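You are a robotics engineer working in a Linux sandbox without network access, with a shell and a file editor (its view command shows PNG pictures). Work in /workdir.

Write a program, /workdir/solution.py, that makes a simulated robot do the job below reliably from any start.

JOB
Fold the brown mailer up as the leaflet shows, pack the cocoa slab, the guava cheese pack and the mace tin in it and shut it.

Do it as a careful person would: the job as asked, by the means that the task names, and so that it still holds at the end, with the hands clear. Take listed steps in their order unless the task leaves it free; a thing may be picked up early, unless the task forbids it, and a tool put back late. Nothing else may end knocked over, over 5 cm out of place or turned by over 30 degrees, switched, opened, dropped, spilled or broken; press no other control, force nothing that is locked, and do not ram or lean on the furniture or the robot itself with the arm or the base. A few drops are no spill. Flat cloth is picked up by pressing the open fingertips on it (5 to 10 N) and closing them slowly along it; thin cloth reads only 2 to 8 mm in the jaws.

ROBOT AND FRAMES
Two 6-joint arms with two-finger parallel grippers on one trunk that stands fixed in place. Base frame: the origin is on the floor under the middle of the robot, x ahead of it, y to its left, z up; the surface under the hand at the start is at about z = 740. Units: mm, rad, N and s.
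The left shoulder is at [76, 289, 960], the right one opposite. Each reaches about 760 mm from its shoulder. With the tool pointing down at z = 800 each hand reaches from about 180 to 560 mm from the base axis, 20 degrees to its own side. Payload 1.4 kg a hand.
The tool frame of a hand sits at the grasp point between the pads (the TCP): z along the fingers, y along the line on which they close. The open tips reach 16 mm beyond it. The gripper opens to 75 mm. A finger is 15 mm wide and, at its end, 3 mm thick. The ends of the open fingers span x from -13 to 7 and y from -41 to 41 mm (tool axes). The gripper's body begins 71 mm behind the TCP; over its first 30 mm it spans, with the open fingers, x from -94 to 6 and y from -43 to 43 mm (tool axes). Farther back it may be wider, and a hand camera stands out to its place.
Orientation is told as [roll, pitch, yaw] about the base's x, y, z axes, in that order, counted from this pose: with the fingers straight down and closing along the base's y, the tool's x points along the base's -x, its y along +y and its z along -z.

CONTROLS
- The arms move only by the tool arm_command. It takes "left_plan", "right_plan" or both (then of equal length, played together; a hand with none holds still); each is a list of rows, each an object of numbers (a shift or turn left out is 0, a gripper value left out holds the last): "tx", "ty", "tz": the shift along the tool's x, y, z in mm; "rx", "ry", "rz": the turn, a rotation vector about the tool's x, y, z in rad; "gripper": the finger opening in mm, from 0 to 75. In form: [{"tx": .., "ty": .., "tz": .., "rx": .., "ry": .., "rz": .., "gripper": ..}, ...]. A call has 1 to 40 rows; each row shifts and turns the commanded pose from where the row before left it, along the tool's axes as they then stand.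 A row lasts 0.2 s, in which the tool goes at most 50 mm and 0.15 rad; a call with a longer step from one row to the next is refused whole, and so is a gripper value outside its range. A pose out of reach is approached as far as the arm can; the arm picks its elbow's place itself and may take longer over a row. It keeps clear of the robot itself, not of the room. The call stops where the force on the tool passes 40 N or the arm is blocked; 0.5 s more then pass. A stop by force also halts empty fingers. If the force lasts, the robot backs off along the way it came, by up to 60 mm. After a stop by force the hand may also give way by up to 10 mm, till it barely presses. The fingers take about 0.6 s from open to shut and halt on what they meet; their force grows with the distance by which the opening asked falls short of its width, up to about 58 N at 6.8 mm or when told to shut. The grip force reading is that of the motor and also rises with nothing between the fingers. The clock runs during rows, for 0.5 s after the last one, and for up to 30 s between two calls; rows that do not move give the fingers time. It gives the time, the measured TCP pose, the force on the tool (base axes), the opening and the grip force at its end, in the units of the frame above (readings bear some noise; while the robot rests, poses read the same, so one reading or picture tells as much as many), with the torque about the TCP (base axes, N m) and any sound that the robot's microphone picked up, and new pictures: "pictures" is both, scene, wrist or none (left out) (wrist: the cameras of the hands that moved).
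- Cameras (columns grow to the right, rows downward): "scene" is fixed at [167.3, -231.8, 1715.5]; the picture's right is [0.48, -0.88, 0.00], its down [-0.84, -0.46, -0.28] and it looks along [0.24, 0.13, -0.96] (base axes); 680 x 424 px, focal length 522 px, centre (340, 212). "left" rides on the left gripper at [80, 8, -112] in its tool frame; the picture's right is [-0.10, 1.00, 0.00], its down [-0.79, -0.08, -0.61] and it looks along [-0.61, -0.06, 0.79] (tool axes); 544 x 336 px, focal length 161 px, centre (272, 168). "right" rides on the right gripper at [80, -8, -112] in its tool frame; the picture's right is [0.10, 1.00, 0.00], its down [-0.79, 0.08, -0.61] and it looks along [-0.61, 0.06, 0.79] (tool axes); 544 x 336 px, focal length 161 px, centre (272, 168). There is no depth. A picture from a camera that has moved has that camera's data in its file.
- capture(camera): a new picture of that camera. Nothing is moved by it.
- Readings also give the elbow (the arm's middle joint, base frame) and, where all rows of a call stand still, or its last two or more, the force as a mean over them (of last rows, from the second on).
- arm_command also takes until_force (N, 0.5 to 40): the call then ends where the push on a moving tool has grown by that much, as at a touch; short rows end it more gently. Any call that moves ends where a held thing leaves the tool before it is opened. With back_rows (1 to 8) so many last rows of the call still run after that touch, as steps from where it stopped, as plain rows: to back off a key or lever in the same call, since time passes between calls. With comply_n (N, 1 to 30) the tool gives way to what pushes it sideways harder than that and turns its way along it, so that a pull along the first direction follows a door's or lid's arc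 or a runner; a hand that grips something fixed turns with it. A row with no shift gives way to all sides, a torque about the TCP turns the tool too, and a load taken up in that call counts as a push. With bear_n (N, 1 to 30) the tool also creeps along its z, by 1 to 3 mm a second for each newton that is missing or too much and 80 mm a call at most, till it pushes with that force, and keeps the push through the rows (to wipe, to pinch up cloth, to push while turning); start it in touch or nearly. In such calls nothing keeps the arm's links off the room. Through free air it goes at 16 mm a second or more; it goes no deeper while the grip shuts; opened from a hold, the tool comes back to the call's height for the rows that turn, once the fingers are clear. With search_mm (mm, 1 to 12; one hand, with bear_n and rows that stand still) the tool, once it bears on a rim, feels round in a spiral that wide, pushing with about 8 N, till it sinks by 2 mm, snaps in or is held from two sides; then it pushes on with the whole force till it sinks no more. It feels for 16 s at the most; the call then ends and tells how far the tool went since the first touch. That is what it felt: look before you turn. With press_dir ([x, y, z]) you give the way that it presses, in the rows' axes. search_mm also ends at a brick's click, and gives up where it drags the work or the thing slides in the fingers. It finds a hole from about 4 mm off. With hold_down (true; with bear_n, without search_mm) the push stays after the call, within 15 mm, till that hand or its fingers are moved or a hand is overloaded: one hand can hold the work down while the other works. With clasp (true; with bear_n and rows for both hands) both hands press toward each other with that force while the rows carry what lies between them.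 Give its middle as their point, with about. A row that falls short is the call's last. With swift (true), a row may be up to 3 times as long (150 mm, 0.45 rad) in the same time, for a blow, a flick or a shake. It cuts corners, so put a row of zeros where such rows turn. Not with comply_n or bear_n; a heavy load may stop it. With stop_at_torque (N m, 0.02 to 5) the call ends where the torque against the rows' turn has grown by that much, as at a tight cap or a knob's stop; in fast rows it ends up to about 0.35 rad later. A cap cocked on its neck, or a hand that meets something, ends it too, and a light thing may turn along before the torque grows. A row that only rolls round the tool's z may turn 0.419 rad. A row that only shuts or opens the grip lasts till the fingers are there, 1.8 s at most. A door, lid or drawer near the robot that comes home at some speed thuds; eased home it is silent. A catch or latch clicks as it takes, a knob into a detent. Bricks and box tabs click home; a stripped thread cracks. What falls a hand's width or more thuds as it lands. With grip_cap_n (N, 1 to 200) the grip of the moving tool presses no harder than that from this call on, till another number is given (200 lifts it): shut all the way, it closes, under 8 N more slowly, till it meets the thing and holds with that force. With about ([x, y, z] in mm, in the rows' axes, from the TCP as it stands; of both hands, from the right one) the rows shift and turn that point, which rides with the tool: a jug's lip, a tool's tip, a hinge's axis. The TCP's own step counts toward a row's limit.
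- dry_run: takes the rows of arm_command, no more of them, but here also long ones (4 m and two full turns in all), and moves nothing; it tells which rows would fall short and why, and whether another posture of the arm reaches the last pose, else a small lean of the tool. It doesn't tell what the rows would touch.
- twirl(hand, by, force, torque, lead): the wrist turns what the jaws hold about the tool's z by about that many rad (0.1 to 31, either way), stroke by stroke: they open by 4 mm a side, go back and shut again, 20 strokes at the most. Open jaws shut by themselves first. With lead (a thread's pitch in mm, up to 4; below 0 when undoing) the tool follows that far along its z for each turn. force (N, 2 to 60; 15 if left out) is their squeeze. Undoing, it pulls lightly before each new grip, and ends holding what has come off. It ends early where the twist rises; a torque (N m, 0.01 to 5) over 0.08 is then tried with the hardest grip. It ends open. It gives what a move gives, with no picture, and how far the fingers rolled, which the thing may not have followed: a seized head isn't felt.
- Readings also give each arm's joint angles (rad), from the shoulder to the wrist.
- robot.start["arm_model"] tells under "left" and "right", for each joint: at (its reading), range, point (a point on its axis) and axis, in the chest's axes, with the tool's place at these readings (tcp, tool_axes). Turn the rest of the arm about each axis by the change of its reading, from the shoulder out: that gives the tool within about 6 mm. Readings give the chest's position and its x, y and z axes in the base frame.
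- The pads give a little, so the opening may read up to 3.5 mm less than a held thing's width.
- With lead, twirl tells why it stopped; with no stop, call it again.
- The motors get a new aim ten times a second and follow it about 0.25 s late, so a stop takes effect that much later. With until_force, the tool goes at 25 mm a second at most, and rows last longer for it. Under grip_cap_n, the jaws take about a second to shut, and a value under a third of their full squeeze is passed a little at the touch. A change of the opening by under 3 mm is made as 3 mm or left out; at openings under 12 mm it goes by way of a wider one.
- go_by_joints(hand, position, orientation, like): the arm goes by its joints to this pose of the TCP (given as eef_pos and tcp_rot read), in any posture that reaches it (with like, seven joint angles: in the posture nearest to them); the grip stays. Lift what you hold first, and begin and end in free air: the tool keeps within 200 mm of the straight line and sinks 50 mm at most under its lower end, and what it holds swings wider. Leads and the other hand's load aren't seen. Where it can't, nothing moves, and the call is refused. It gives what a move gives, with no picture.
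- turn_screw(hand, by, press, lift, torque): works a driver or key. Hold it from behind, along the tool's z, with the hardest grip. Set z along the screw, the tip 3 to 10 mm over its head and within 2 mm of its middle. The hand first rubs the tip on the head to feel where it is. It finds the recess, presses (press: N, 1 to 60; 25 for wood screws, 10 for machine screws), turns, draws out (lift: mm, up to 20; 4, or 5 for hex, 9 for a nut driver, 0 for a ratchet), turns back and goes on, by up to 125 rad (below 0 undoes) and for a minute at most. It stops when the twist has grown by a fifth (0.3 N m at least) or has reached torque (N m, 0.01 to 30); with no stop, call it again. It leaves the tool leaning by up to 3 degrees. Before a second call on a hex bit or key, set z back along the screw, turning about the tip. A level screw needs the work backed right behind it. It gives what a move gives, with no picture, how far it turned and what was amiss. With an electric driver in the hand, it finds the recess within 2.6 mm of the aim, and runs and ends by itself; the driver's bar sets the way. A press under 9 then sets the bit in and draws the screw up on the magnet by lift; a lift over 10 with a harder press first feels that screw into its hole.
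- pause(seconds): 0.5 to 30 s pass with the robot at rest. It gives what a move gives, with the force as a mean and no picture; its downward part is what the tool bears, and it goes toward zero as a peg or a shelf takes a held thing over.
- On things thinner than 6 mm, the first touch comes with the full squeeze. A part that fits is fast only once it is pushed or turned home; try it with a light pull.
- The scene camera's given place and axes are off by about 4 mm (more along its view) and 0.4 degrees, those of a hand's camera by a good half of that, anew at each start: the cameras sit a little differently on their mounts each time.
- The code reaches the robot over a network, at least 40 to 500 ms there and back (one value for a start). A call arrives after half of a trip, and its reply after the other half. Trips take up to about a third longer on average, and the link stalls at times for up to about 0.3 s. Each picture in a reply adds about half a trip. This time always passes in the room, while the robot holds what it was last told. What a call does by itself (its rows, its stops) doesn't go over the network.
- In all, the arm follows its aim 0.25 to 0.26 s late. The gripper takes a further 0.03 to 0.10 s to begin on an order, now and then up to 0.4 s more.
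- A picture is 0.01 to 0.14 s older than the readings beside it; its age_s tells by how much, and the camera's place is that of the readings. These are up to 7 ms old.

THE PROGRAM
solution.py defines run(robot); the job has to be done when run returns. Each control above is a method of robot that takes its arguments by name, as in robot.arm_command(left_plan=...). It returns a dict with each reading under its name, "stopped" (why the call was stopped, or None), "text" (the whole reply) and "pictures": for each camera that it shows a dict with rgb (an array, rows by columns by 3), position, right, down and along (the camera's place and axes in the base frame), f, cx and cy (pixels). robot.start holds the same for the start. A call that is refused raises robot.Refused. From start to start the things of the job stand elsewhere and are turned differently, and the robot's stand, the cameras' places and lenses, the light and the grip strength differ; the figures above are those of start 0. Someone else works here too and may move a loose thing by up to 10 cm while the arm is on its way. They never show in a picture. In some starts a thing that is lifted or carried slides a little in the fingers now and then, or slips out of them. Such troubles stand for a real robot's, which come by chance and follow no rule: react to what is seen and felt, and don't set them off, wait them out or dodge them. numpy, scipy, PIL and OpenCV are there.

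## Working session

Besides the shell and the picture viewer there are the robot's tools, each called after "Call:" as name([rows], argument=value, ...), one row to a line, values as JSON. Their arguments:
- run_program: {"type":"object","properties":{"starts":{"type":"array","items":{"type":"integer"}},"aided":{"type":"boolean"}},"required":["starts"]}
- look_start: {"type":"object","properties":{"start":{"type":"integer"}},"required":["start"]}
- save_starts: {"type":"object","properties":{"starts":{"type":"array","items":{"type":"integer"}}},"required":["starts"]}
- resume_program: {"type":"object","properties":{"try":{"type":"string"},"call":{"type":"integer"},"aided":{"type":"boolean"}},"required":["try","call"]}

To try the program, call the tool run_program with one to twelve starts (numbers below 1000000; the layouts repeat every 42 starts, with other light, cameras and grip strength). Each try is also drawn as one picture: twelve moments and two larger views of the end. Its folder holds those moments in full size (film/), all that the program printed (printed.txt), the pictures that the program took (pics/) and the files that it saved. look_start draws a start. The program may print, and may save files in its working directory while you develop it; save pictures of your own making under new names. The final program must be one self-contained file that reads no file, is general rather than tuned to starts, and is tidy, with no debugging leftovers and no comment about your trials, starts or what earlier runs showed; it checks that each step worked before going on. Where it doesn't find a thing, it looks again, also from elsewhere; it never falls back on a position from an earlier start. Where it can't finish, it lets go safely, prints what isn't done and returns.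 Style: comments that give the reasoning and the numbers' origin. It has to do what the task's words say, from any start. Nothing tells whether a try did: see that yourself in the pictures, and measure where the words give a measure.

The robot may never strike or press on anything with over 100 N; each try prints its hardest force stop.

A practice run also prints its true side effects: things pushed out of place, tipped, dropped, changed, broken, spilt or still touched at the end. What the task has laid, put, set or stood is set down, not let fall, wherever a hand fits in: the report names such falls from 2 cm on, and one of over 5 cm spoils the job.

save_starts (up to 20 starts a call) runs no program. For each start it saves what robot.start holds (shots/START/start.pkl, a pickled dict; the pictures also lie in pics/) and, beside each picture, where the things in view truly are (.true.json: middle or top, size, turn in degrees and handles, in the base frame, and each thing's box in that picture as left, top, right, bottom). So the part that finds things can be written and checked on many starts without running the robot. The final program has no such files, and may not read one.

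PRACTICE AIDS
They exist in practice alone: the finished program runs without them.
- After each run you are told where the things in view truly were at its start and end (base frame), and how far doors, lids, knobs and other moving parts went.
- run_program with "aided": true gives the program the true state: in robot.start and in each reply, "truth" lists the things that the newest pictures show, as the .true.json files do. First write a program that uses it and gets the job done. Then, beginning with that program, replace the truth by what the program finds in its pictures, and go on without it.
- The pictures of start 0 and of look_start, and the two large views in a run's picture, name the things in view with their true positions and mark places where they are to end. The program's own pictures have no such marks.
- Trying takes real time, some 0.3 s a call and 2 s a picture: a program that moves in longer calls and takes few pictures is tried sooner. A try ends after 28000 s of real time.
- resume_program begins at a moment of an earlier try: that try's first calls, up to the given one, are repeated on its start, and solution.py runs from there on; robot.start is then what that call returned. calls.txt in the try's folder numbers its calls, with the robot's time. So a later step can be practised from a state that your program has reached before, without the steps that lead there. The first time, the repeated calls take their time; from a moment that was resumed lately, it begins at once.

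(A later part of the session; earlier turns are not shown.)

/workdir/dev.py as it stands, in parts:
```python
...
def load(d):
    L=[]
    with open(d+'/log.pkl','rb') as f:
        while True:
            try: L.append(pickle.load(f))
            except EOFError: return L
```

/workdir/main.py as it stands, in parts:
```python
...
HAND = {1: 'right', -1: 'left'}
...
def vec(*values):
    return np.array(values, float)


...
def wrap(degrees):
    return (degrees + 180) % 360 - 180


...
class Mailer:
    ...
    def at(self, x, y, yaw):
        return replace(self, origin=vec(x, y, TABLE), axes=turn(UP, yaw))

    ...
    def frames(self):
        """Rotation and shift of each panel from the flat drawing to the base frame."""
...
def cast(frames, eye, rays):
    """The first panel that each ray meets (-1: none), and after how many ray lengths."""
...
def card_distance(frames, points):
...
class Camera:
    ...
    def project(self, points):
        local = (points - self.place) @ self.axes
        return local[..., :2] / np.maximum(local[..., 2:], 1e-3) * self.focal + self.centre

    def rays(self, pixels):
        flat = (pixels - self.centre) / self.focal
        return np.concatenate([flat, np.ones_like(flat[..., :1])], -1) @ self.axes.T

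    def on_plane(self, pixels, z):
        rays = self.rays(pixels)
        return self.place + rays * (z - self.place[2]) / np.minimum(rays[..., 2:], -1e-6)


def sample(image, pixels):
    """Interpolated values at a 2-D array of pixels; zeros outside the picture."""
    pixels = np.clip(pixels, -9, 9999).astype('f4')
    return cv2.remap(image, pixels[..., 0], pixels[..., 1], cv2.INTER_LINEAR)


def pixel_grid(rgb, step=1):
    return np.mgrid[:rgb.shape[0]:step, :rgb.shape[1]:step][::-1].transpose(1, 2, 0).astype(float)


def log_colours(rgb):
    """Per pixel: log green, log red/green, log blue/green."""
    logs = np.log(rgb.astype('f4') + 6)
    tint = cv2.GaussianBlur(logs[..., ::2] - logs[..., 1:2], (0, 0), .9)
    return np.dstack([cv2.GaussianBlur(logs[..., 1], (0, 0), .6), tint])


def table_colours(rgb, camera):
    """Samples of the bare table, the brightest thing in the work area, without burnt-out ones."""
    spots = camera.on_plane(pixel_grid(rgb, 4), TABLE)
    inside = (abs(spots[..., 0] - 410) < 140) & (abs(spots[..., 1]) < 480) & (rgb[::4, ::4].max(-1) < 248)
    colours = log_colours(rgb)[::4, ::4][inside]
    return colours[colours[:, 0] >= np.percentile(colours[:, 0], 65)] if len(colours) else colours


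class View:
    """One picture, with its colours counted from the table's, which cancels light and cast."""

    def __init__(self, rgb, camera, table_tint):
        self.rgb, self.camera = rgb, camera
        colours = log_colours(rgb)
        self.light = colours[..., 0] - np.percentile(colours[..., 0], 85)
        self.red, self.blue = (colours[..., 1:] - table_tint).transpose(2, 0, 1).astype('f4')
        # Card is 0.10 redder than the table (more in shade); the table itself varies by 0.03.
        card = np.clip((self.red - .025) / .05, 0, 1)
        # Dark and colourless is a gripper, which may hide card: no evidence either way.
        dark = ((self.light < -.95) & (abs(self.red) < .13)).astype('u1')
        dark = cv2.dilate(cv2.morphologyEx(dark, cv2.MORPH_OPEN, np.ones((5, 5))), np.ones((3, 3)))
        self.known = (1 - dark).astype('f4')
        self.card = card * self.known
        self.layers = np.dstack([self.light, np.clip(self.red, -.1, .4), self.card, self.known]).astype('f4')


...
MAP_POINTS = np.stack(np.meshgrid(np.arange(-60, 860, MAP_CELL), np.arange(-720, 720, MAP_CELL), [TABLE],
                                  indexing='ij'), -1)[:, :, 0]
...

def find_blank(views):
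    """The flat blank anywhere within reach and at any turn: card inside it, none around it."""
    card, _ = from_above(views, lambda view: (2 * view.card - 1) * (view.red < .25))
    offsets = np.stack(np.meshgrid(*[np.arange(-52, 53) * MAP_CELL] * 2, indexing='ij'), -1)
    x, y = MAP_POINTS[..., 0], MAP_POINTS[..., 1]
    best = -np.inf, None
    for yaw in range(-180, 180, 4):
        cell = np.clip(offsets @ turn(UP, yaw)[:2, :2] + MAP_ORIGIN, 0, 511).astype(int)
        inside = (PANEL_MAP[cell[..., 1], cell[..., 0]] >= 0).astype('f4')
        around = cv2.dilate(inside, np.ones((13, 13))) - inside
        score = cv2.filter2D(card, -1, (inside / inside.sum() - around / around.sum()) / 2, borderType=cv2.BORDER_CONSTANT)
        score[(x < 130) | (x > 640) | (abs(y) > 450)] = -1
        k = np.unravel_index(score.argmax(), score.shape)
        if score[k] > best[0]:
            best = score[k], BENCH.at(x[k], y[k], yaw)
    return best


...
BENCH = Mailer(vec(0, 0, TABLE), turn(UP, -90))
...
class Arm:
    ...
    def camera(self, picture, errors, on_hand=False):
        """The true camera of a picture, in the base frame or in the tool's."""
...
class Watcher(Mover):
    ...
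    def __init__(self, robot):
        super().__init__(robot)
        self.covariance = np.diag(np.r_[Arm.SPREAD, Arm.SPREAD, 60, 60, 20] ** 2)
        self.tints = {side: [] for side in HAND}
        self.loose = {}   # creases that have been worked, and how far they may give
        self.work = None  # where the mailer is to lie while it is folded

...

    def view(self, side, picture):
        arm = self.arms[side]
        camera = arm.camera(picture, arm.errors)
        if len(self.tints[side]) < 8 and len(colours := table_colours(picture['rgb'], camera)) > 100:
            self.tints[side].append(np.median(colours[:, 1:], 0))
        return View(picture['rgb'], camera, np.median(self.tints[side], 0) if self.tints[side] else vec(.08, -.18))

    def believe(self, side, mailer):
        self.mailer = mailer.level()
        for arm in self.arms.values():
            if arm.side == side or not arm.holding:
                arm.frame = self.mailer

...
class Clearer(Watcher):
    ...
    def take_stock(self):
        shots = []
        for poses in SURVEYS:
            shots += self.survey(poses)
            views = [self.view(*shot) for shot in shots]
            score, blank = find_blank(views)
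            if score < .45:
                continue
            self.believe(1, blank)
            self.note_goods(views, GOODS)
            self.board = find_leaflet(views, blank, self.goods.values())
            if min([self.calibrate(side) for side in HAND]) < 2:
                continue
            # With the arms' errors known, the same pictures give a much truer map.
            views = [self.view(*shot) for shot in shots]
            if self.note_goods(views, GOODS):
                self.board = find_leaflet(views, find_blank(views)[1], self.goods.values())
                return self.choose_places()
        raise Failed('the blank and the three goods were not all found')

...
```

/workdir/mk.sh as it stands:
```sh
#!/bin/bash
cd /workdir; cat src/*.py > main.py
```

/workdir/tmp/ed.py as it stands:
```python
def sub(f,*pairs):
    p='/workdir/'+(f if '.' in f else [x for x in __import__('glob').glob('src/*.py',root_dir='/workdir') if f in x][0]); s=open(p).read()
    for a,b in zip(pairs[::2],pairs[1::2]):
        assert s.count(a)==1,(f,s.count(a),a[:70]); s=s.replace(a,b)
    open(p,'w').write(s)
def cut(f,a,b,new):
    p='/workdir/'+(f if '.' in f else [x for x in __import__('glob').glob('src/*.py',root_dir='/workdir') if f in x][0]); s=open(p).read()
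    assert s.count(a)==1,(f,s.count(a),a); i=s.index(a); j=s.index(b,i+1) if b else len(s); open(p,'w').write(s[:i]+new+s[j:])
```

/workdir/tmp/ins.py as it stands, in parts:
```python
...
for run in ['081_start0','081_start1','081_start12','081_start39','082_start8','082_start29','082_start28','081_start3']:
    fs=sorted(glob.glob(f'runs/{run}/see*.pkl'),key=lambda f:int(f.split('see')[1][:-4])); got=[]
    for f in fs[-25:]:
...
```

View /workdir/tmp/o.png

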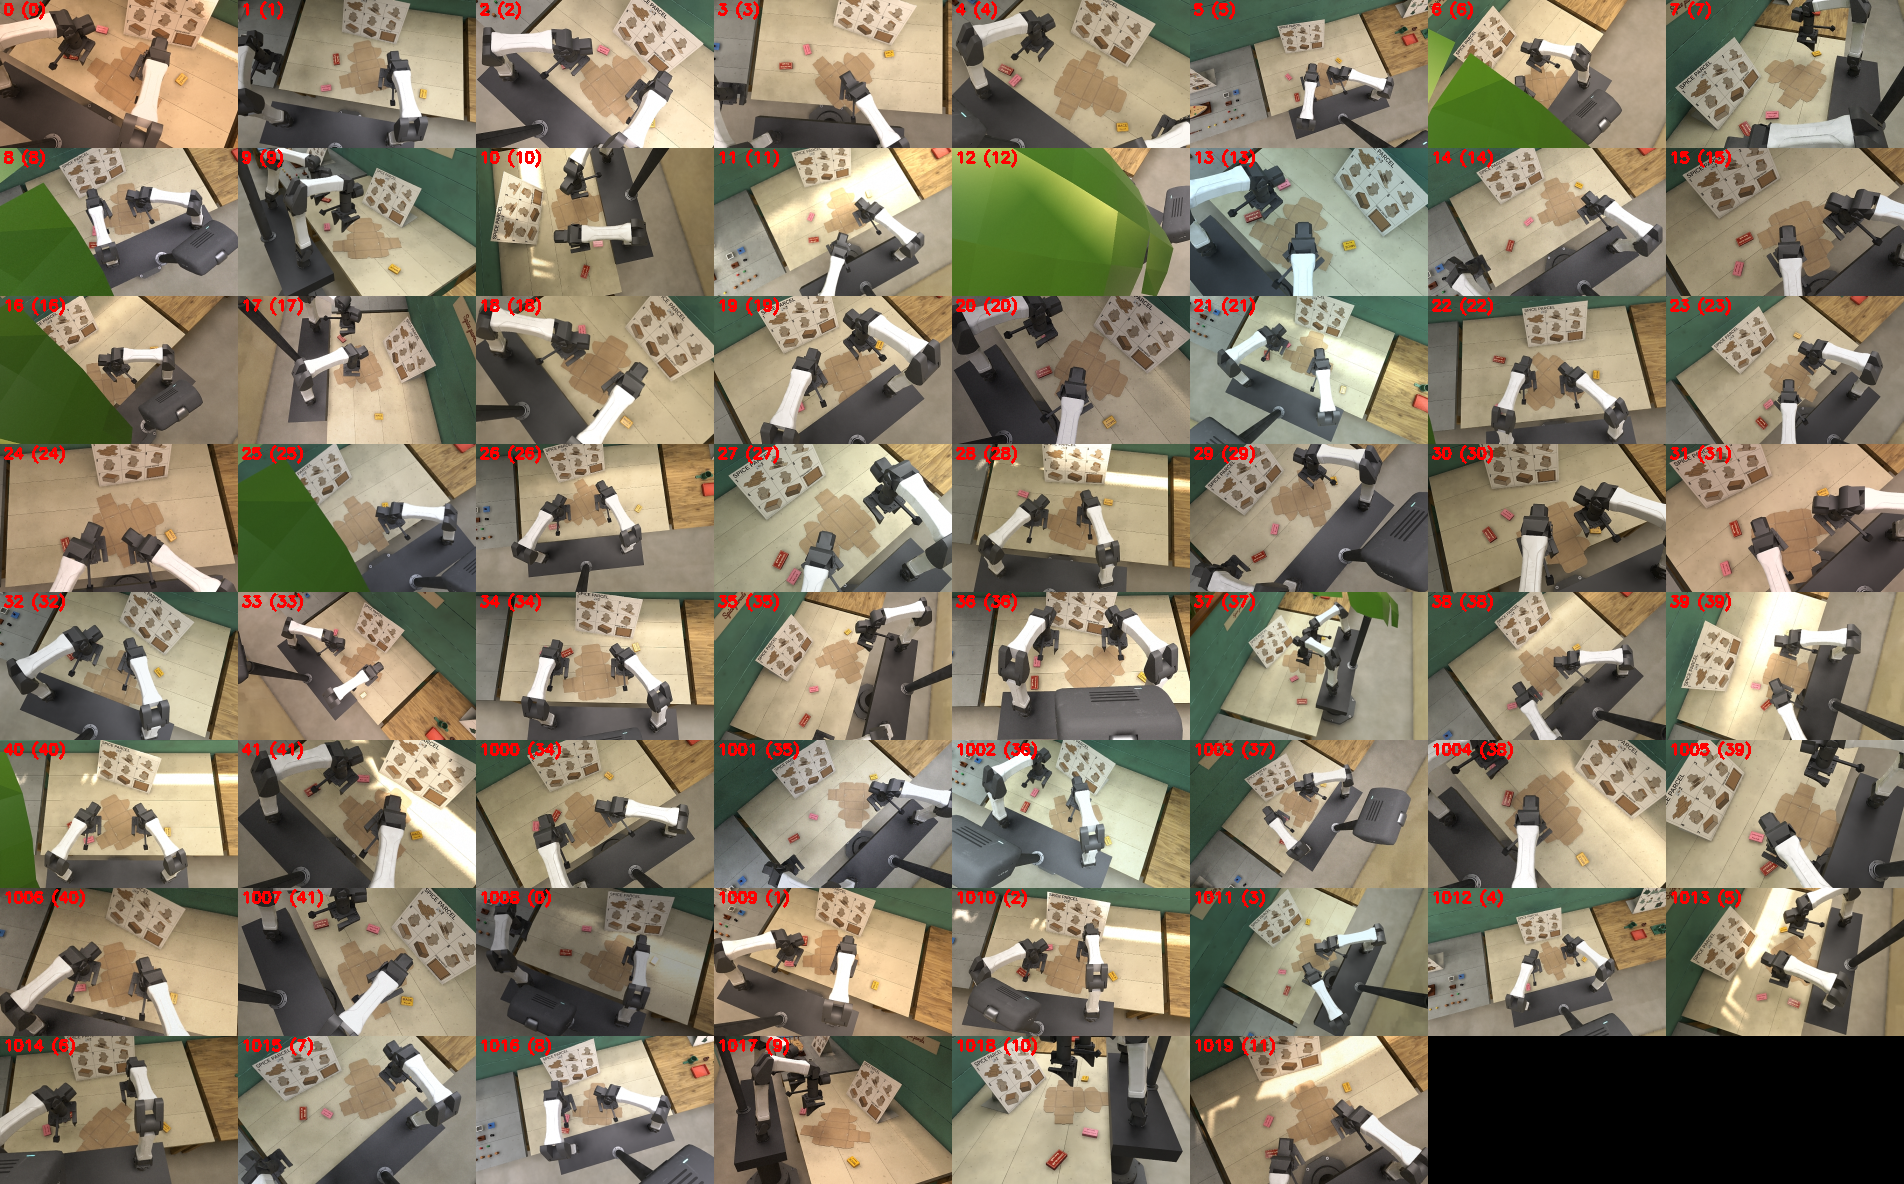

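```bash
cd /workdir && python3 -c "import matplotlib; print(matplotlib.__version__)"; cat > tmp/tint.py <<'E'
import sys,pickle,glob; sys.path.insert(0,'/workdir')
import numpy as np, cv2, main as M
ims=[]
for run in sys.argv[1:]:
    fs=sorted(glob.glob(f'runs/{run}/see*.pkl'),key=lambda f:int(f.split('see')[-1][:-4]))[:14]
    groups={}
    for f in fs:
        rgb,cam,tint,m,loose,ranges,ang,truth,who=pickle.load(open(f,'rb'))
        key=tuple(np.round(tint,3))
        im=groups.setdefault(key,np.full((240,256,3),255,'u1'))
        px=M.pixel_grid(rgb,5).reshape(-1,2); rays=cam.rays(px)
        hit,_=M.cast(m.frames(),cam.place,rays); spots=cam.on_plane(px,M.TABLE)
        shape=rgb[::5,::5].shape[:2]
        card=cv2.erode((hit>=0).reshape(shape).astype('u1'),np.ones((3,3))).ravel()>0
        tab=cv2.erode(((hit<0)&(abs(spots[:,0]-400)<140)&(abs(spots[:,1])<300)).reshape(shape).astype('u1'),np.ones((3,3))).ravel()>0
        col=M.log_colours(rgb)[::5,::5].reshape(-1,3); g=rgb[::5,::5,1].ravel()
        for sel,c in (card,(0,0,255)),(tab,(255,0,0)):
            y=np.clip((.45-col[sel,1])*400,0,239).astype(int); im[y,g[sel]]=c
    for key,im in list(groups.items())[:2]:
        y=int((.45-key[0]-.05)*400); im[y,::2]=0; im[180,::4]=(0,160,0); cv2.putText(im,run,(3,232),0,.45,(0,0,0),1); im[:,0]=0; im[0]=0; ims.append(im)
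while len(ims)%7: ims.append(ims[0]*0)
cv2.imwrite('tmp/o.png',np.vstack([np.hstack(ims[i:i+7]) for i in range(0,len(ims),7)]))
E
ls -d runs/08[1-5]* runs/075* runs/076* | tr '\n' ' '; python3 tmp/tint.py 090_start204 090_start172 090_start173 090_start176 090_start185 090_start190 090_start192 090_start202 090_start203 090_start206 090_start208 090_start209 082_start39 082_start28 075_start11 083_start33 081_start0
```

```text
runs/075_start11 runs/075_start20 runs/075_start34 runs/075_start5 runs/076_start11 runs/076_start15 runs/076_start2 runs/076_start22 runs/076_start27 runs/076_start33 runs/076_start34 runs/076_start40 runs/081_start0 runs/081_start1 runs/081_start12 runs/081_start29 runs/081_start3 runs/081_start39 runs/081_start6 runs/081_start8 runs/082_start1 runs/082_start28 runs/082_start29 runs/082_start3 runs/082_start36 runs/082_start39 runs/082_start6 runs/082_start8 runs/083_start15 runs/083_start2 runs/083_start23 runs/083_start30 runs/083_start33 runs/083_start37 runs/083_start45 runs/083_start48 runs/083_start50 runs/083_start64 runs/083_start70 runs/083_start78 runs/084_start130 runs/084_start131 runs/084_start132 runs/084_start133 runs/084_start135 runs/084_start136 runs/084_start137 runs/084_start139 runs/084_start140 runs/084_start142 runs/084_start143 runs/084_start163 runs/085_start131 runs/085_start143 runs/085_start18 runs/085_start19 runs/085_start20 runs/085_start21 runs/085_start24 runs/085_start25 runs/085_start26 runs/085_start27 runs/085_start31 runs/085_start32 Traceback (most recent call last):
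  File "<string>", line 1, in <module>
    import matplotlib; print(matplotlib.__version__)
    ^^^^^^^^^^^^^^^^^
ModuleNotFoundError: No module named 'matplotlib'
```

View /workdir/tmp/o.png

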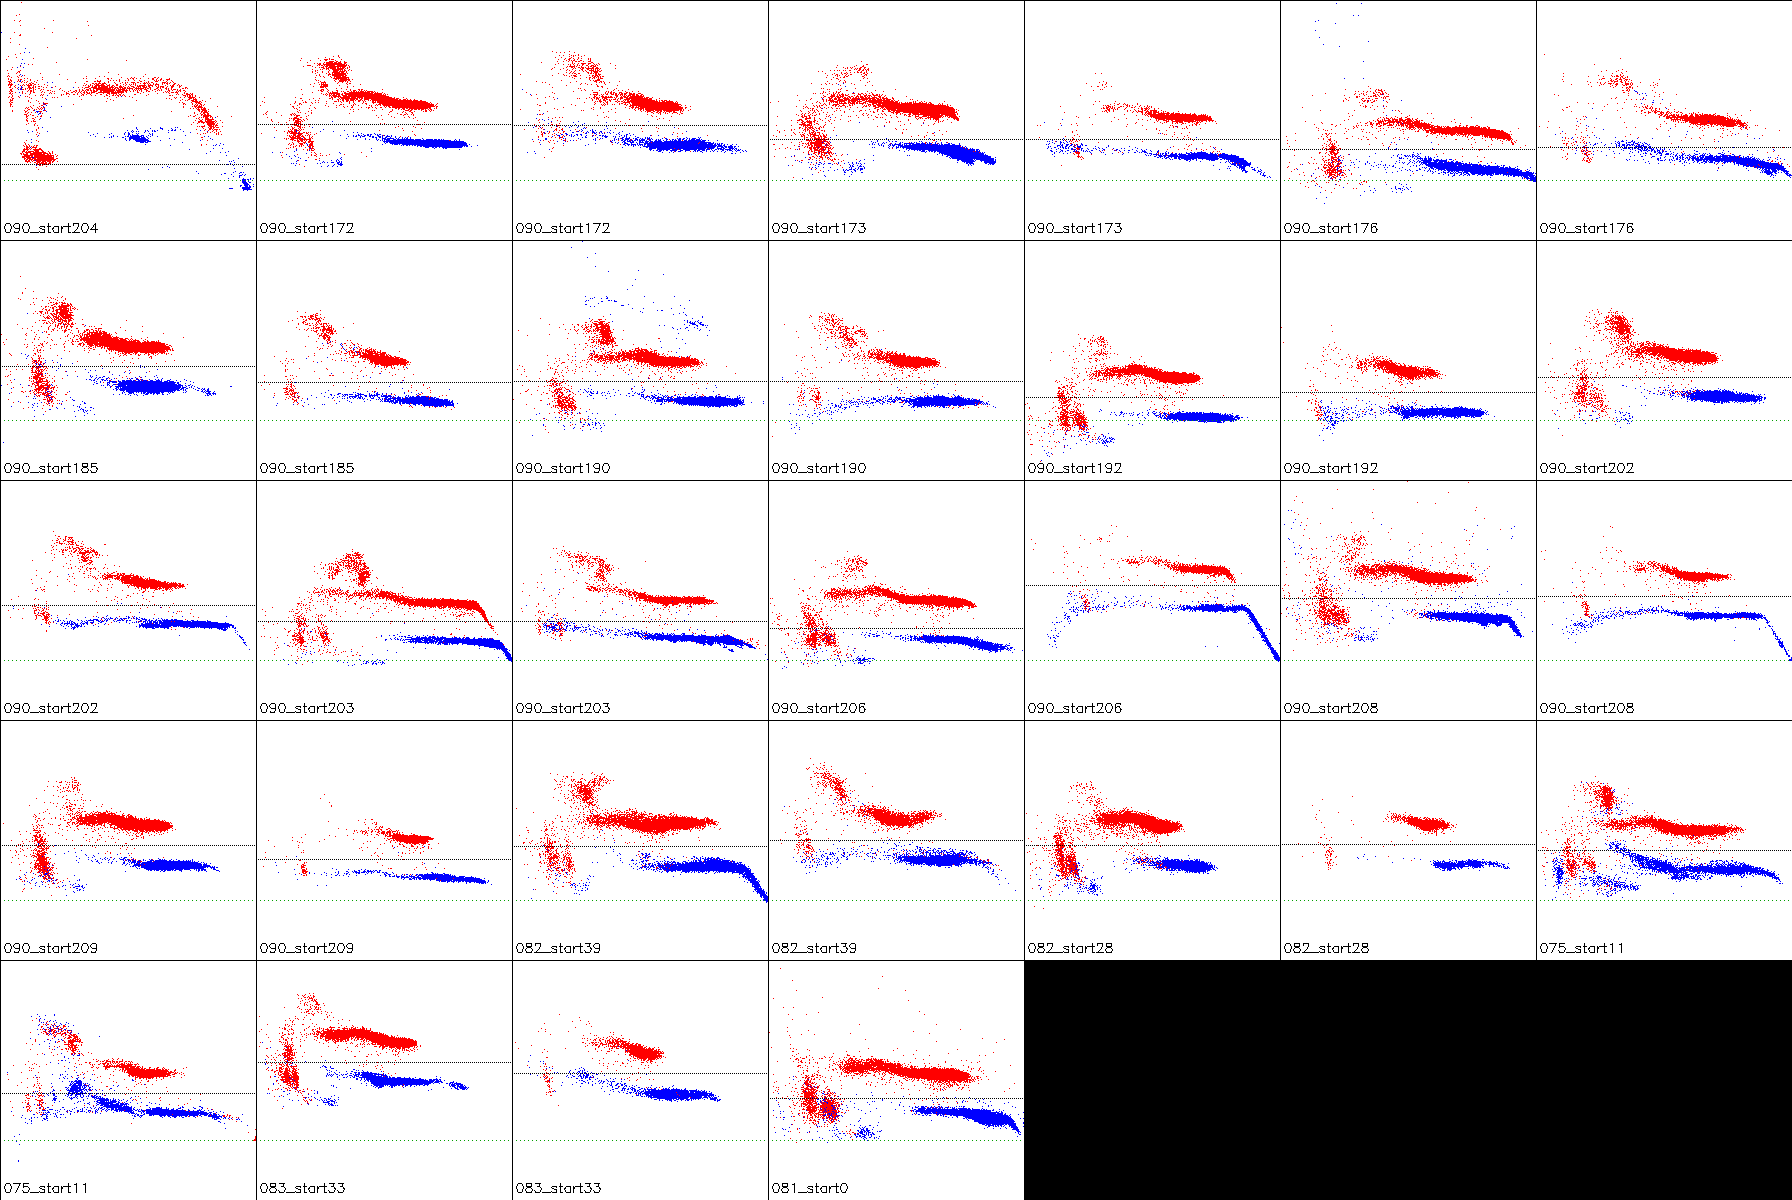

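```bash
cd /workdir && cat > tmp/coll.py <<'E'
# collect survey + calibration pictures of all full aided runs
import sys,pickle,glob; sys.path.insert(0,'/workdir')
import numpy as np, main as M
out={}
for d in sorted(glob.glob('runs/0[789]*')):
    try: f=open(d+'/log.pkl','rb')
    except OSError: continue
    L=[]
    while len(L)<50:
        try: L.append(pickle.load(f))
        except EOFError: break
    if not L or not isinstance(L[0],dict) or L[0].get('n',1)!=0 or len(L)<50: continue
    pics=[]; truth={}
    for e in L:
        truth.update({t['name']:t for t in e.get('truth',[])})
        if e['n']>0:
            for k,p in e['pictures'].items(): pics.append((e['n'],k,p,truth.get('brown mailer')))
    out[d.split('start')[1]]=(d,pics)
pickle.dump(out,open('tmp/surveys.pkl','wb')); print(len(out),list(out))
for s,(d,pics) in out.items():
    print(s,[(k[0],int(max(np.percentile(p['rgb'][...,0],99.8) for n,kk,p,t in pics if kk==k)),int(max(np.percentile(p['rgb'][...,1],99.8) for n,kk,p,t in pics if kk==k))) for k in('left','right')],end='; ')
E
python3 tmp/coll.py; grep -n "def camera" -A14 src/40_arm.py
```

```text
48 ['11', '20', '34', '0', '1', '12', '29', '3', '39', '6', '8', '28', '36', '15', '2', '23', '30', '33', '37', '45', '48', '50', '64', '70', '78', '131', '143', '18', '19', '21', '24', '25', '26', '27', '31', '32', '172', '173', '176', '185', '190', '192', '202', '203', '204', '206', '208', '209']
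11 [('l', 255, 255), ('r', 255, 255)]; 20 [('l', 255, 252), ('r', 255, 255)]; 34 [('l', 255, 255), ('r', 255, 255)]; 0 [('l', 255, 255), ('r', 255, 255)]; 1 [('l', 255, 255), ('r', 255, 255)]; 12 [('l', 255, 255), ('r', 255, 255)]; 29 [('l', 255, 255), ('r', 255, 255)]; 3 [('l', 255, 254), ('r', 255, 255)]; 39 [('l', 255, 255), ('r', 255, 255)]; 6 [('l', 255, 255), ('r', 255, 255)]; 8 [('l', 252, 251), ('r', 252, 254)]; 28 [('l', 255, 255), ('r', 255, 255)]; 36 [('l', 255, 255), ('r', 255, 255)]; 15 [('l', 255, 255), ('r', 255, 255)]; 2 [('l', 255, 255), ('r', 255, 255)]; 23 [('l', 255, 255), ('r', 255, 255)]; 30 [('l', 255, 255), ('r', 255, 241)]; 33 [('l', 255, 255), ('r', 255, 255)]; 37 [('l', 252, 252), ('r', 255, 255)]; 45 [('l', 255, 255), ('r', 255, 255)]; 48 [('l', 214, 219), ('r', 255, 255)]; 50 [('l', 255, 255), ('r', 255, 255)]; 64 [('l', 254, 250), ('r', 255, 255)]; 70 [('l', 255, 255), ('r', 255, 255)]; 78 [('l', 255, 255), ('r', 255, 255)]; 131 [('l', 255, 255), ('r', 255, 255)]; 143 [('l', 255, 255), ('r', 255, 236)]; 18 [('l', 255, 255), ('r', 255, 255)]; 19 [('l', 255, 255), ('r', 255, 244)]; 21 [('l', 255, 255), ('r', 255, 255)]; 24 [('l', 255, 255), ('r', 255, 255)]; 25 [('l', 255, 255), ('r', 255, 255)]; 26 [('l', 255, 255), ('r', 255, 255)]; 27 [('l', 255, 255), ('r', 253, 255)]; 31 [('l', 250, 253), ('r', 255, 255)]; 32 [('l', 251, 255), ('r', 255, 255)]; 172 [('l', 255, 255), ('r', 255, 255)]; 173 [('l', 255, 255), ('r', 255, 255)]; 176 [('l', 255, 255), ('r', 255, 255)]; 185 [('l', 250, 251), ('r', 245, 253)]; 190 [('l', 255, 255), ('r', 255, 255)]; 192 [('l', 249, 255), ('r', 253, 255)]; 202 [('l', 255, 254), ('r', 255, 255)]; 203 [('l', 255, 255), ('r', 255, 255)]; 204 [('l', 255, 255), ('r', 255, 255)]; 206 [('l', 255, 255), ('r', 255, 255)]; 208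 [('l', 255, 255), ('r', 255, 255)]; 209 [('l', 255, 255), ('r', 246, 252)]; 197:    def camera(self, picture, errors, on_hand=False):
198-        """The true camera of a picture, in the base frame or in the tool's."""
199-        tcp, axes = np.zeros(3), np.eye(3)
200-        if not on_hand:
201-            axes = self.picture_axes(picture) @ self.mount_axes.T
202-            tcp, axes = self.corrected(picture['position'] - axes @ self.mount_told, axes, picture['joints'], errors)
203-        return Camera(tcp + axes @ (vec(80, -8 * self.side, -112) + errors[9:12]),
204-                      axes @ self.mount_axes @ rot(errors[12:15]),
205-                      picture['f'], vec(picture['cx'], picture['cy']) - .5)
206-
207-    def offset(self, pose, joints):
208-        """True joints less the commanded ones: soft joints push by being aimed beyond."""
209-        return (self.joint_errors(joints, self.errors)
210-                - pose.force @ self.chain.jacobian(joints, pose.tool) / self.STIFFNESS)
211-
```

```bash
cd /workdir && cat > tmp/t2.py <<'E'
import sys,pickle; sys.path.insert(0,'/workdir')
import numpy as np, main as M, cv2
S=pickle.load(open('tmp/surveys.pkl','rb'))
def cam(p): return M.Camera(np.array(p['position']),np.array([p['right'],p['down'],p['along']]).T,p['f'],M.vec(p['cx'],p['cy'])-.5)
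AREA=M.MAP_POINTS[(abs(M.MAP_POINTS[...,0]-410)<140)&(abs(M.MAP_POINTS[...,1])<480)][None]
def samples(rgb,c):
    px=c.project(AREA); col=M.sample(M.log_colours(rgb),px)[0]; r=M.sample(rgb[...,0],px)[0]
    ok=(abs(px[0]-c.centre)<c.centre-2).all(1)
    return col[ok],r[ok],AREA[0][ok]
def est(col,r):
    col=col[r<215]; col=col[col[:,0]>np.percentile(col[:,0],90)-.6]
    low=np.percentile(col[:,1],20)
    return np.median(col[abs(col[:,1]-low-.01)<.05,1:],0)
for s,(d,pics) in S.items():
    o=[]
    for k in('left','right'):
        P=[(p,t) for n,kk,p,t in pics if kk==k][:5]; t=[t for p,t in P if t][-1]
        m=M.BENCH.at(*t['centre'][:2],t['yaw'])
        col,r,pt=(np.concatenate(x) for x in zip(*[samples(p['rgb'],cam(p)) for p,_ in P]))
        dist=M.card_distance(m.frames(),pt); bright=col[:,0]>np.log(100)
        tab=np.median(col[(dist>25)&(dist<150)&bright&(r<215),1:],0); card=np.median(col[(dist<0)&bright&(r<215),1:],0)
        old=np.median([np.median(c[:,1:],0) for p,_ in P if len(c:=M.table_colours(p['rgb'],cam(p)))>100],0)
        o.append(f"{tab[0]:.2f} card{card[0]-tab[0]:+.2f} burnt{(r>=215).mean():.2f} old{old[0]-tab[0]:+.3f},{old[1]-tab[1]:+.2f} new{est(col,r)[0]-tab[0]:+.3f},{est(col,r)[1]-tab[1]:+.2f}")
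    print(s.rjust(3),' | '.join(o).replace('0.','.'))
E
python3 tmp/t2.py
```

```text
 11 .07 card+.11 burnt.19 old-.002,+.00 new-.001,-.00 | .08 card+.11 burnt.30 old-.002,+.01 new-.001,-.00
 20 .10 card+nan burnt.01 old-.001,+.00 new-.001,-.00 | .05 card+nan burnt.00 old-.001,+.01 new-.001,+.00
 34 .07 card+nan burnt.32 old-.002,+.01 new+.000,-.00 | .07 card+nan burnt.32 old-.016,+.02 new-.003,+.00
  0 .11 card+nan burnt.39 old-.006,+.01 new-.003,+.01 | .07 card+nan burnt.30 old-.019,+.03 new-.002,+.00
  1 .06 card+nan burnt.26 old-.005,+.02 new-.002,+.00 | .11 card+nan burnt.33 old-.009,+.02 new-.000,-.00
 12 .04 card+nan burnt.40 old-.005,+.01 new-.002,-.00 | .06 card+nan burnt.39 old-.009,+.02 new-.002,-.00
 29 .14 card+nan burnt.14 old-.004,+.00 new-.002,-.00 | .07 card+nan burnt.07 old-.003,+.01 new+.000,-.00
  3 .09 card+nan burnt.04 old-.000,+.00 new+.000,-.00 | .12 card+nan burnt.23 old-.003,+.01 new+.000,+.00
 39 .10 card+.10 burnt.18 old-.003,+.00 new-.003,-.00 | .09 card+.10 burnt.42 old-.006,+.01 new-.003,+.00
  6 .06 card+nan burnt.41 old-.005,+.00 new-.002,-.01 | .12 card+nan burnt.31 old-.015,+.01 new+.000,-.01
  8 .08 card+nan burnt.02 old-.002,+.00 new-.001,-.00 | .07 card+nan burnt.01 old-.002,+.01 new-.001,+.00
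 28 .09 card+nan burnt.13 old-.003,+.01 new-.002,+.00 | .09 card+nan burnt.00 old-.002,+.00 new-.002,-.00
 36 .10 card+nan burnt.16 old-.004,+.00 new-.001,-.00 | .08 card+nan burnt.21 old-.010,+.01 new-.001,-.00
 15 .10 card+nan burnt.03 old-.002,+.00 new-.001,-.00 | .10 card+nan burnt.14 old-.006,+.01 new-.001,-.01
  2 .08 card+nan burnt.64 old-.024,+.00 new+.079,-.06 | .02 card+nan burnt.23 old-.012,+.01 new-.001,-.00
 23 .10 card+nan burnt.33 old-.005,+.00 new-.001,-.00 | .09 card+nan burnt.18 old-.002,+.01 new-.001,-.00
 30 .10 card+nan burnt.02 old-.001,-.00 new-.000,+.00 | .13 card+nan burnt.19 old-.008,+.02 new-.000,+.00
 33 .15 card+nan burnt.04 old-.002,-.00 new-.001,-.01 | .12 card+nan burnt.02 old-.003,+.00 new-.000,-.00
 37 .06 card+nan burnt.08 old-.001,+.00 new-.001,-.00 | .08 card+nan burnt.28 old-.015,+.01 new-.001,-.00
 45 .07 card+nan burnt.06 old-.002,+.00 new-.000,-.00 | .07 card+nan burnt.30 old-.017,+.02 new+.000,+.00
 48 .06 card+nan burnt.00 old+.006,-.00 new+.015,-.01 | .10 card+nan burnt.50 old-.020,+.02 new+.001,+.00
 50 .08 card+nan burnt.07 old-.001,+.00 new-.001,-.00 | .10 card+nan burnt.12 old-.002,+.01 new-.000,+.00
 64 .09 card+nan burnt.09 old-.002,+.00 new-.001,+.00 | .04 card+nan burnt.04 old-.007,+.00 new-.001,-.00
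 70 .10 card+nan burnt.35 old-.003,+.01 new-.001,+.00 | .16 card+nan burnt.54 old-.051,+.01 new+.045,-.07
 78 .04 card+nan burnt.67 old-.017,+.01 new-.003,+.00 | .05 card+nan burnt.61 old-.013,+.02 new-.002,-.01
131 .07 card+nan burnt.26 old-.002,+.01 new-.002,+.00 | .07 card+nan burnt.30 old-.012,+.01 new-.000,+.00
143 .10 card+nan burnt.37 old-.007,+.01 new-.001,+.00 | .13 card+nan burnt.28 old-.018,+.02 new-.000,+.00
 18 .07 card+nan burnt.08 old-.003,+.00 new-.004,-.01 | .11 card+nan burnt.03 old+.001,+.01 new-.003,-.01
 19 .09 card+nan burnt.29 old-.009,+.00 new-.008,-.00 | .08 card+nan burnt.15 old-.003,+.00 new-.002,-.00
 21 .10 card+nan burnt.52 old-.004,+.00 new-.002,-.00 | .07 card+nan burnt.20 old-.009,+.01 new+.000,-.00
 24 .06 card+nan burnt.57 old-.016,+.00 new+.083,-.07 | .10 card+nan burnt.33 old-.004,+.01 new-.002,-.00
 25 .04 card+nan burnt.01 old-.001,-.00 new+.000,+.00 | .06 card+nan burnt.05 old-.001,+.01 new-.000,+.00
 26 .05 card+nan burnt.33 old-.003,+.00 new-.002,-.00 | .05 card+nan burnt.18 old-.002,+.01 new+.000,-.00
 27 .05 card+nan burnt.31 old-.010,-.00 new-.007,-.01 | .02 card+nan burnt.08 old-.005,+.00 new-.001,-.01
 31 .06 card+nan burnt.00 old+.002,+.00 new-.000,-.00 | .07 card+nan burnt.36 old-.001,+.02 new+.000,+.00
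 32 .04 card+nan burnt.14 old-.002,+.00 new-.001,-.00 | .08 card+nan burnt.41 old-.008,+.01 new-.002,-.00
172 .09 card+nan burnt.11 old-.001,+.00 new-.001,-.00 | .09 card+nan burnt.10 old-.002,+.01 new-.000,-.00
173 .06 card+nan burnt.37 old-.009,+.01 new-.000,-.00 | .08 card+nan burnt.38 old-.027,+.03 new+.000,+.00
176 .03 card+nan burnt.74 old-.008,-.00 new-.005,-.01 | .05 card+nan burnt.42 old-.024,+.03 new-.001,+.00
185 .08 card+nan burnt.01 old-.000,+.00 new-.000,-.00 | .04 card+nan burnt.00 old+.000,+.00 new+.001,-.00
190 .05 card+nan burnt.18 old-.001,+.00 new-.001,+.00 | .05 card+nan burnt.30 old-.002,+.01 new+.000,+.00
192 .02 card+nan burnt.00 old-.002,-.00 new-.001,-.00 | .01 card+nan burnt.04 old-.002,+.00 new-.000,-.00
202 .09 card+nan burnt.30 old-.001,+.00 new+.000,-.00 | .06 card+nan burnt.37 old-.005,+.01 new+.000,+.00
203 .05 card+nan burnt.15 old-.003,+.01 new+.004,-.01 | .05 card+nan burnt.60 old-.001,-.01 new-.001,-.00
204 .13 card+nan burnt.40 old-.007,+.01 new+.000,-.00 | .11 card+nan burnt.58 old-.128,+.13 new+.001,-.00
206 .16 card+nan burnt.74 old-.022,+.02 new-.015,+.01 | .05 card+nan burnt.32 old-.024,+.03 new-.001,+.00
208 .11 card+nan burnt.56 old-.005,+.01 new-.001,-.00 | .11 card+nan burnt.40 old-.004,+.02 new+.000,+.00
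209 .09 card+nan burnt.14 old-.002,+.00 new-.000,-.00 | .05 card+nan burnt.05 old-.003,+.00 new-.001,-.00
numpy/_core/fromnumeric.py:3860: RuntimeWarning: Mean of empty slice.
  return _methods._mean(a, axis=axis, dtype=dtype,
numpy/_core/_methods.py:136: RuntimeWarning: invalid value encountered in divide
  ret = um.true_divide(
```

```bash
cd /workdir && cat > tmp/t3.py <<'E'
import sys,pickle,time; sys.path.insert(0,'/workdir')
import numpy as np, main as M, cv2
S=pickle.load(open('tmp/surveys.pkl','rb'))
def cam(p): return M.Camera(np.array(p['position']),np.array([p['right'],p['down'],p['along']]).T,p['f'],M.vec(p['cx'],p['cy'])-.5)
out=[]
for s,(d,pics) in S.items():
    views=[]
    for k in('left','right'):
        P=[(p,t) for n,kk,p,t in pics if kk==k][:5]; t=[t for p,t in P if t][-1]
        old=np.median([np.median(c[:,1:],0) for p,_ in P if len(c:=M.table_colours(p['rgb'],cam(p)))>100],0)
        views+=[M.View(p['rgb'],cam(p),old) for p,_ in P]
    t0=time.time(); sc,b=M.find_blank(views)
    out.append(f"{s}:{sc:.2f}/{np.linalg.norm(b.origin[:2]-t['centre'][:2]):.0f}/{M.wrap(b.yaw-t['yaw']):.0f}")
print(*out,time.time()-t0)
E
python3 tmp/t3.py
```

```text
11:0.79/6/-2 20:0.65/21/3 34:0.72/13/1 0:0.78/18/-1 1:0.65/14/-1 12:0.74/16/-2 29:0.87/8/0 3:0.86/17/-1 39:0.67/8/1 6:0.68/4/-2 8:0.72/7/-1 28:0.70/10/1 36:0.70/2/-2 15:0.78/15/-1 2:0.85/8/2 23:0.79/17/-2 30:0.74/20/-0 33:0.88/4/-1 37:0.81/8/2 45:0.86/17/-1 48:0.72/10/-2 50:0.72/7/-1 64:0.80/3/3 70:0.73/10/1 78:0.70/7/-2 131:0.68/9/-3 143:0.75/7/2 18:0.81/16/2 19:0.65/10/1 21:0.73/8/0 24:0.68/7/-0 25:0.79/4/-2 26:0.68/10/1 27:0.77/15/5 31:0.73/5/1 32:0.75/5/1 172:0.80/15/-2 173:0.72/8/-3 176:0.69/20/-1 185:0.75/7/2 190:0.73/3/-1 192:0.69/13/-0 202:0.75/20/1 203:0.76/13/-0 204:0.44/9/-2 206:0.78/6/3 208:0.81/9/1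 209:0.87/6/0 0.23289775848388672
```

```bash
cd /workdir && cat tmp/ed.py && cat > tmp/e1.py <<'E'
from ed import *
cut('30', 'def table_colours', 'class View', '')
sub('30', """        card = np.clip((self.red - .025) / .05, 0, 1)
""", """        # Sunlight burns the red out of both, so there card is only redder than what is next to it.
        sunlit = rgb[..., 0] > 225
        paled = sunlit * cv2.erode(np.minimum(cv2.blur(self.red, (5, 5)), 0) * sunlit, np.ones((19, 19)))
        card = np.clip((self.red - paled - .025) / .05, 0, 1)
""")
sub('35', '''def find_blank(views):''', '''def table_tint(pictures, blank):
    """The table's colour in a list of (rgb, camera).  While the blank is unknown, the table is
    the brightest thing in the work area; then it is what lies beside the blank, out of the sun."""
    spots = MAP_POINTS[(abs(MAP_POINTS[..., 0] - 410) < 140) & (abs(MAP_POINTS[..., 1]) < 480)]
    if blank:
        spots = spots[card_distance(blank.frames(), spots) > 30]
    colours = np.concatenate([sample(log_colours(rgb), camera.project(spots[None]))[0] for rgb, camera in pictures])
    colours = colours[colours[:, 0] > np.percentile(colours[:, 0], 95) - .8]
    red = colours[:, 0] + colours[:, 1]
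    low, high = (0, max(np.log(220), np.percentile(red, 20))) if blank else np.percentile(red, (50, 80))
    return np.median(colours[(low <= red) & (red <= high), 1:], 0)


def find_blank(views):''')
sub('60', "self.tints = {side: [] for side in HAND}", "self.tints = {}   # the table's colour as each hand's camera shows it")
cut('60', "    def view(self, side, picture):", "    def believe", '''    def camera(self, side, picture):
        return self.arms[side].camera(picture, self.arms[side].errors)

    def view(self, side, picture):
        return View(picture['rgb'], self.camera(side, picture), self.tints[side])

    def balance(self, shots, blank):
        """The views of a list of (side, picture), with the table's colour taken from them."""
        for hand in HAND:
            self.tints[hand] = table_tint([(p['rgb'], self.camera(side, p)) for side, p in shots if side == hand], blank)
        return [self.view(*shot) for shot in shots]

''')
sub('70', """            views = [self.view(*shot) for shot in shots]
            score, blank = find_blank(views)
""", """            views = self.balance(shots, find_blank(self.balance(shots, None))[1])
            score, blank = find_blank(views)
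""")
E
cd tmp && python3 e1.py; cd .. && ./mk.sh; git -C . status 2>/dev/null | head -1; diff tmp/main_090.py main.py | head -100
```

```text
def sub(f,*pairs):
    p='/workdir/'+(f if '.' in f else [x for x in __import__('glob').glob('src/*.py',root_dir='/workdir') if f in x][0]); s=open(p).read()
    for a,b in zip(pairs[::2],pairs[1::2]):
        assert s.count(a)==1,(f,s.count(a),a[:70]); s=s.replace(a,b)
    open(p,'w').write(s)
def cut(f,a,b,new):
    p='/workdir/'+(f if '.' in f else [x for x in __import__('glob').glob('src/*.py',root_dir='/workdir') if f in x][0]); s=open(p).read()
    assert s.count(a)==1,(f,s.count(a),a); i=s.index(a); j=s.index(b,i+1) if b else len(s); open(p,'w').write(s[:i]+new+s[j:])
274,281d273
< def table_colours(rgb, camera):
<     """Samples of the bare table, the brightest thing in the work area, without burnt-out ones."""
<     spots = camera.on_plane(pixel_grid(rgb, 4), TABLE)
<     inside = (abs(spots[..., 0] - 410) < 140) & (abs(spots[..., 1]) < 480) & (rgb[::4, ::4].max(-1) < 248)
<     colours = log_colours(rgb)[::4, ::4][inside]
<     return colours[colours[:, 0] >= np.percentile(colours[:, 0], 65)] if len(colours) else colours
< 
< 
291c283,286
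<         card = np.clip((self.red - .025) / .05, 0, 1)
---
>         # Sunlight burns the red out of both, so there card is only redder than what is next to it.
>         sunlit = rgb[..., 0] > 225
>         paled = sunlit * cv2.erode(np.minimum(cv2.blur(self.red, (5, 5)), 0) * sunlit, np.ones((19, 19)))
>         card = np.clip((self.red - paled - .025) / .05, 0, 1)
468a464,476
> def table_tint(pictures, blank):
>     """The table's colour in a list of (rgb, camera).  While the blank is unknown, the table is
>     the brightest thing in the work area; then it is what lies beside the blank, out of the sun."""
>     spots = MAP_POINTS[(abs(MAP_POINTS[..., 0] - 410) < 140) & (abs(MAP_POINTS[..., 1]) < 480)]
>     if blank:
>         spots = spots[card_distance(blank.frames(), spots) > 30]
>     colours = np.concatenate([sample(log_colours(rgb), camera.project(spots[None]))[0] for rgb, camera in pictures])
>     colours = colours[colours[:, 0] > np.percentile(colours[:, 0], 95) - .8]
>     red = colours[:, 0] + colours[:, 1]
>     low, high = (0, max(np.log(220), np.percentile(red, 20))) if blank else np.percentile(red, (50, 80))
>     return np.median(colours[(low <= red) & (red <= high), 1:], 0)
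> 
> 
1003c1011
<         self.tints = {side: [] for side in HAND}
---
>         self.tints = {}   # the table's colour as each hand's camera shows it
1010a1019,1021
>     def camera(self, side, picture):
>         return self.arms[side].camera(picture, self.arms[side].errors)
> 
1012,1016c1023,1029
<         arm = self.arms[side]
<         camera = arm.camera(picture, arm.errors)
<         if len(self.tints[side]) < 8 and len(colours := table_colours(picture['rgb'], camera)) > 100:
<             self.tints[side].append(np.median(colours[:, 1:], 0))
<         return View(picture['rgb'], camera, np.median(self.tints[side], 0) if self.tints[side] else vec(.08, -.18))
---
>         return View(picture['rgb'], self.camera(side, picture), self.tints[side])
> 
>     def balance(self, shots, blank):
>         """The views of a list of (side, picture), with the table's colour taken from them."""
>         for hand in HAND:
>             self.tints[hand] = table_tint([(p['rgb'], self.camera(side, p)) for side, p in shots if side == hand], blank)
>         return [self.view(*shot) for shot in shots]
1243c1256
<             views = [self.view(*shot) for shot in shots]
---
>             views = self.balance(shots, find_blank(self.balance(shots, None))[1])
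```

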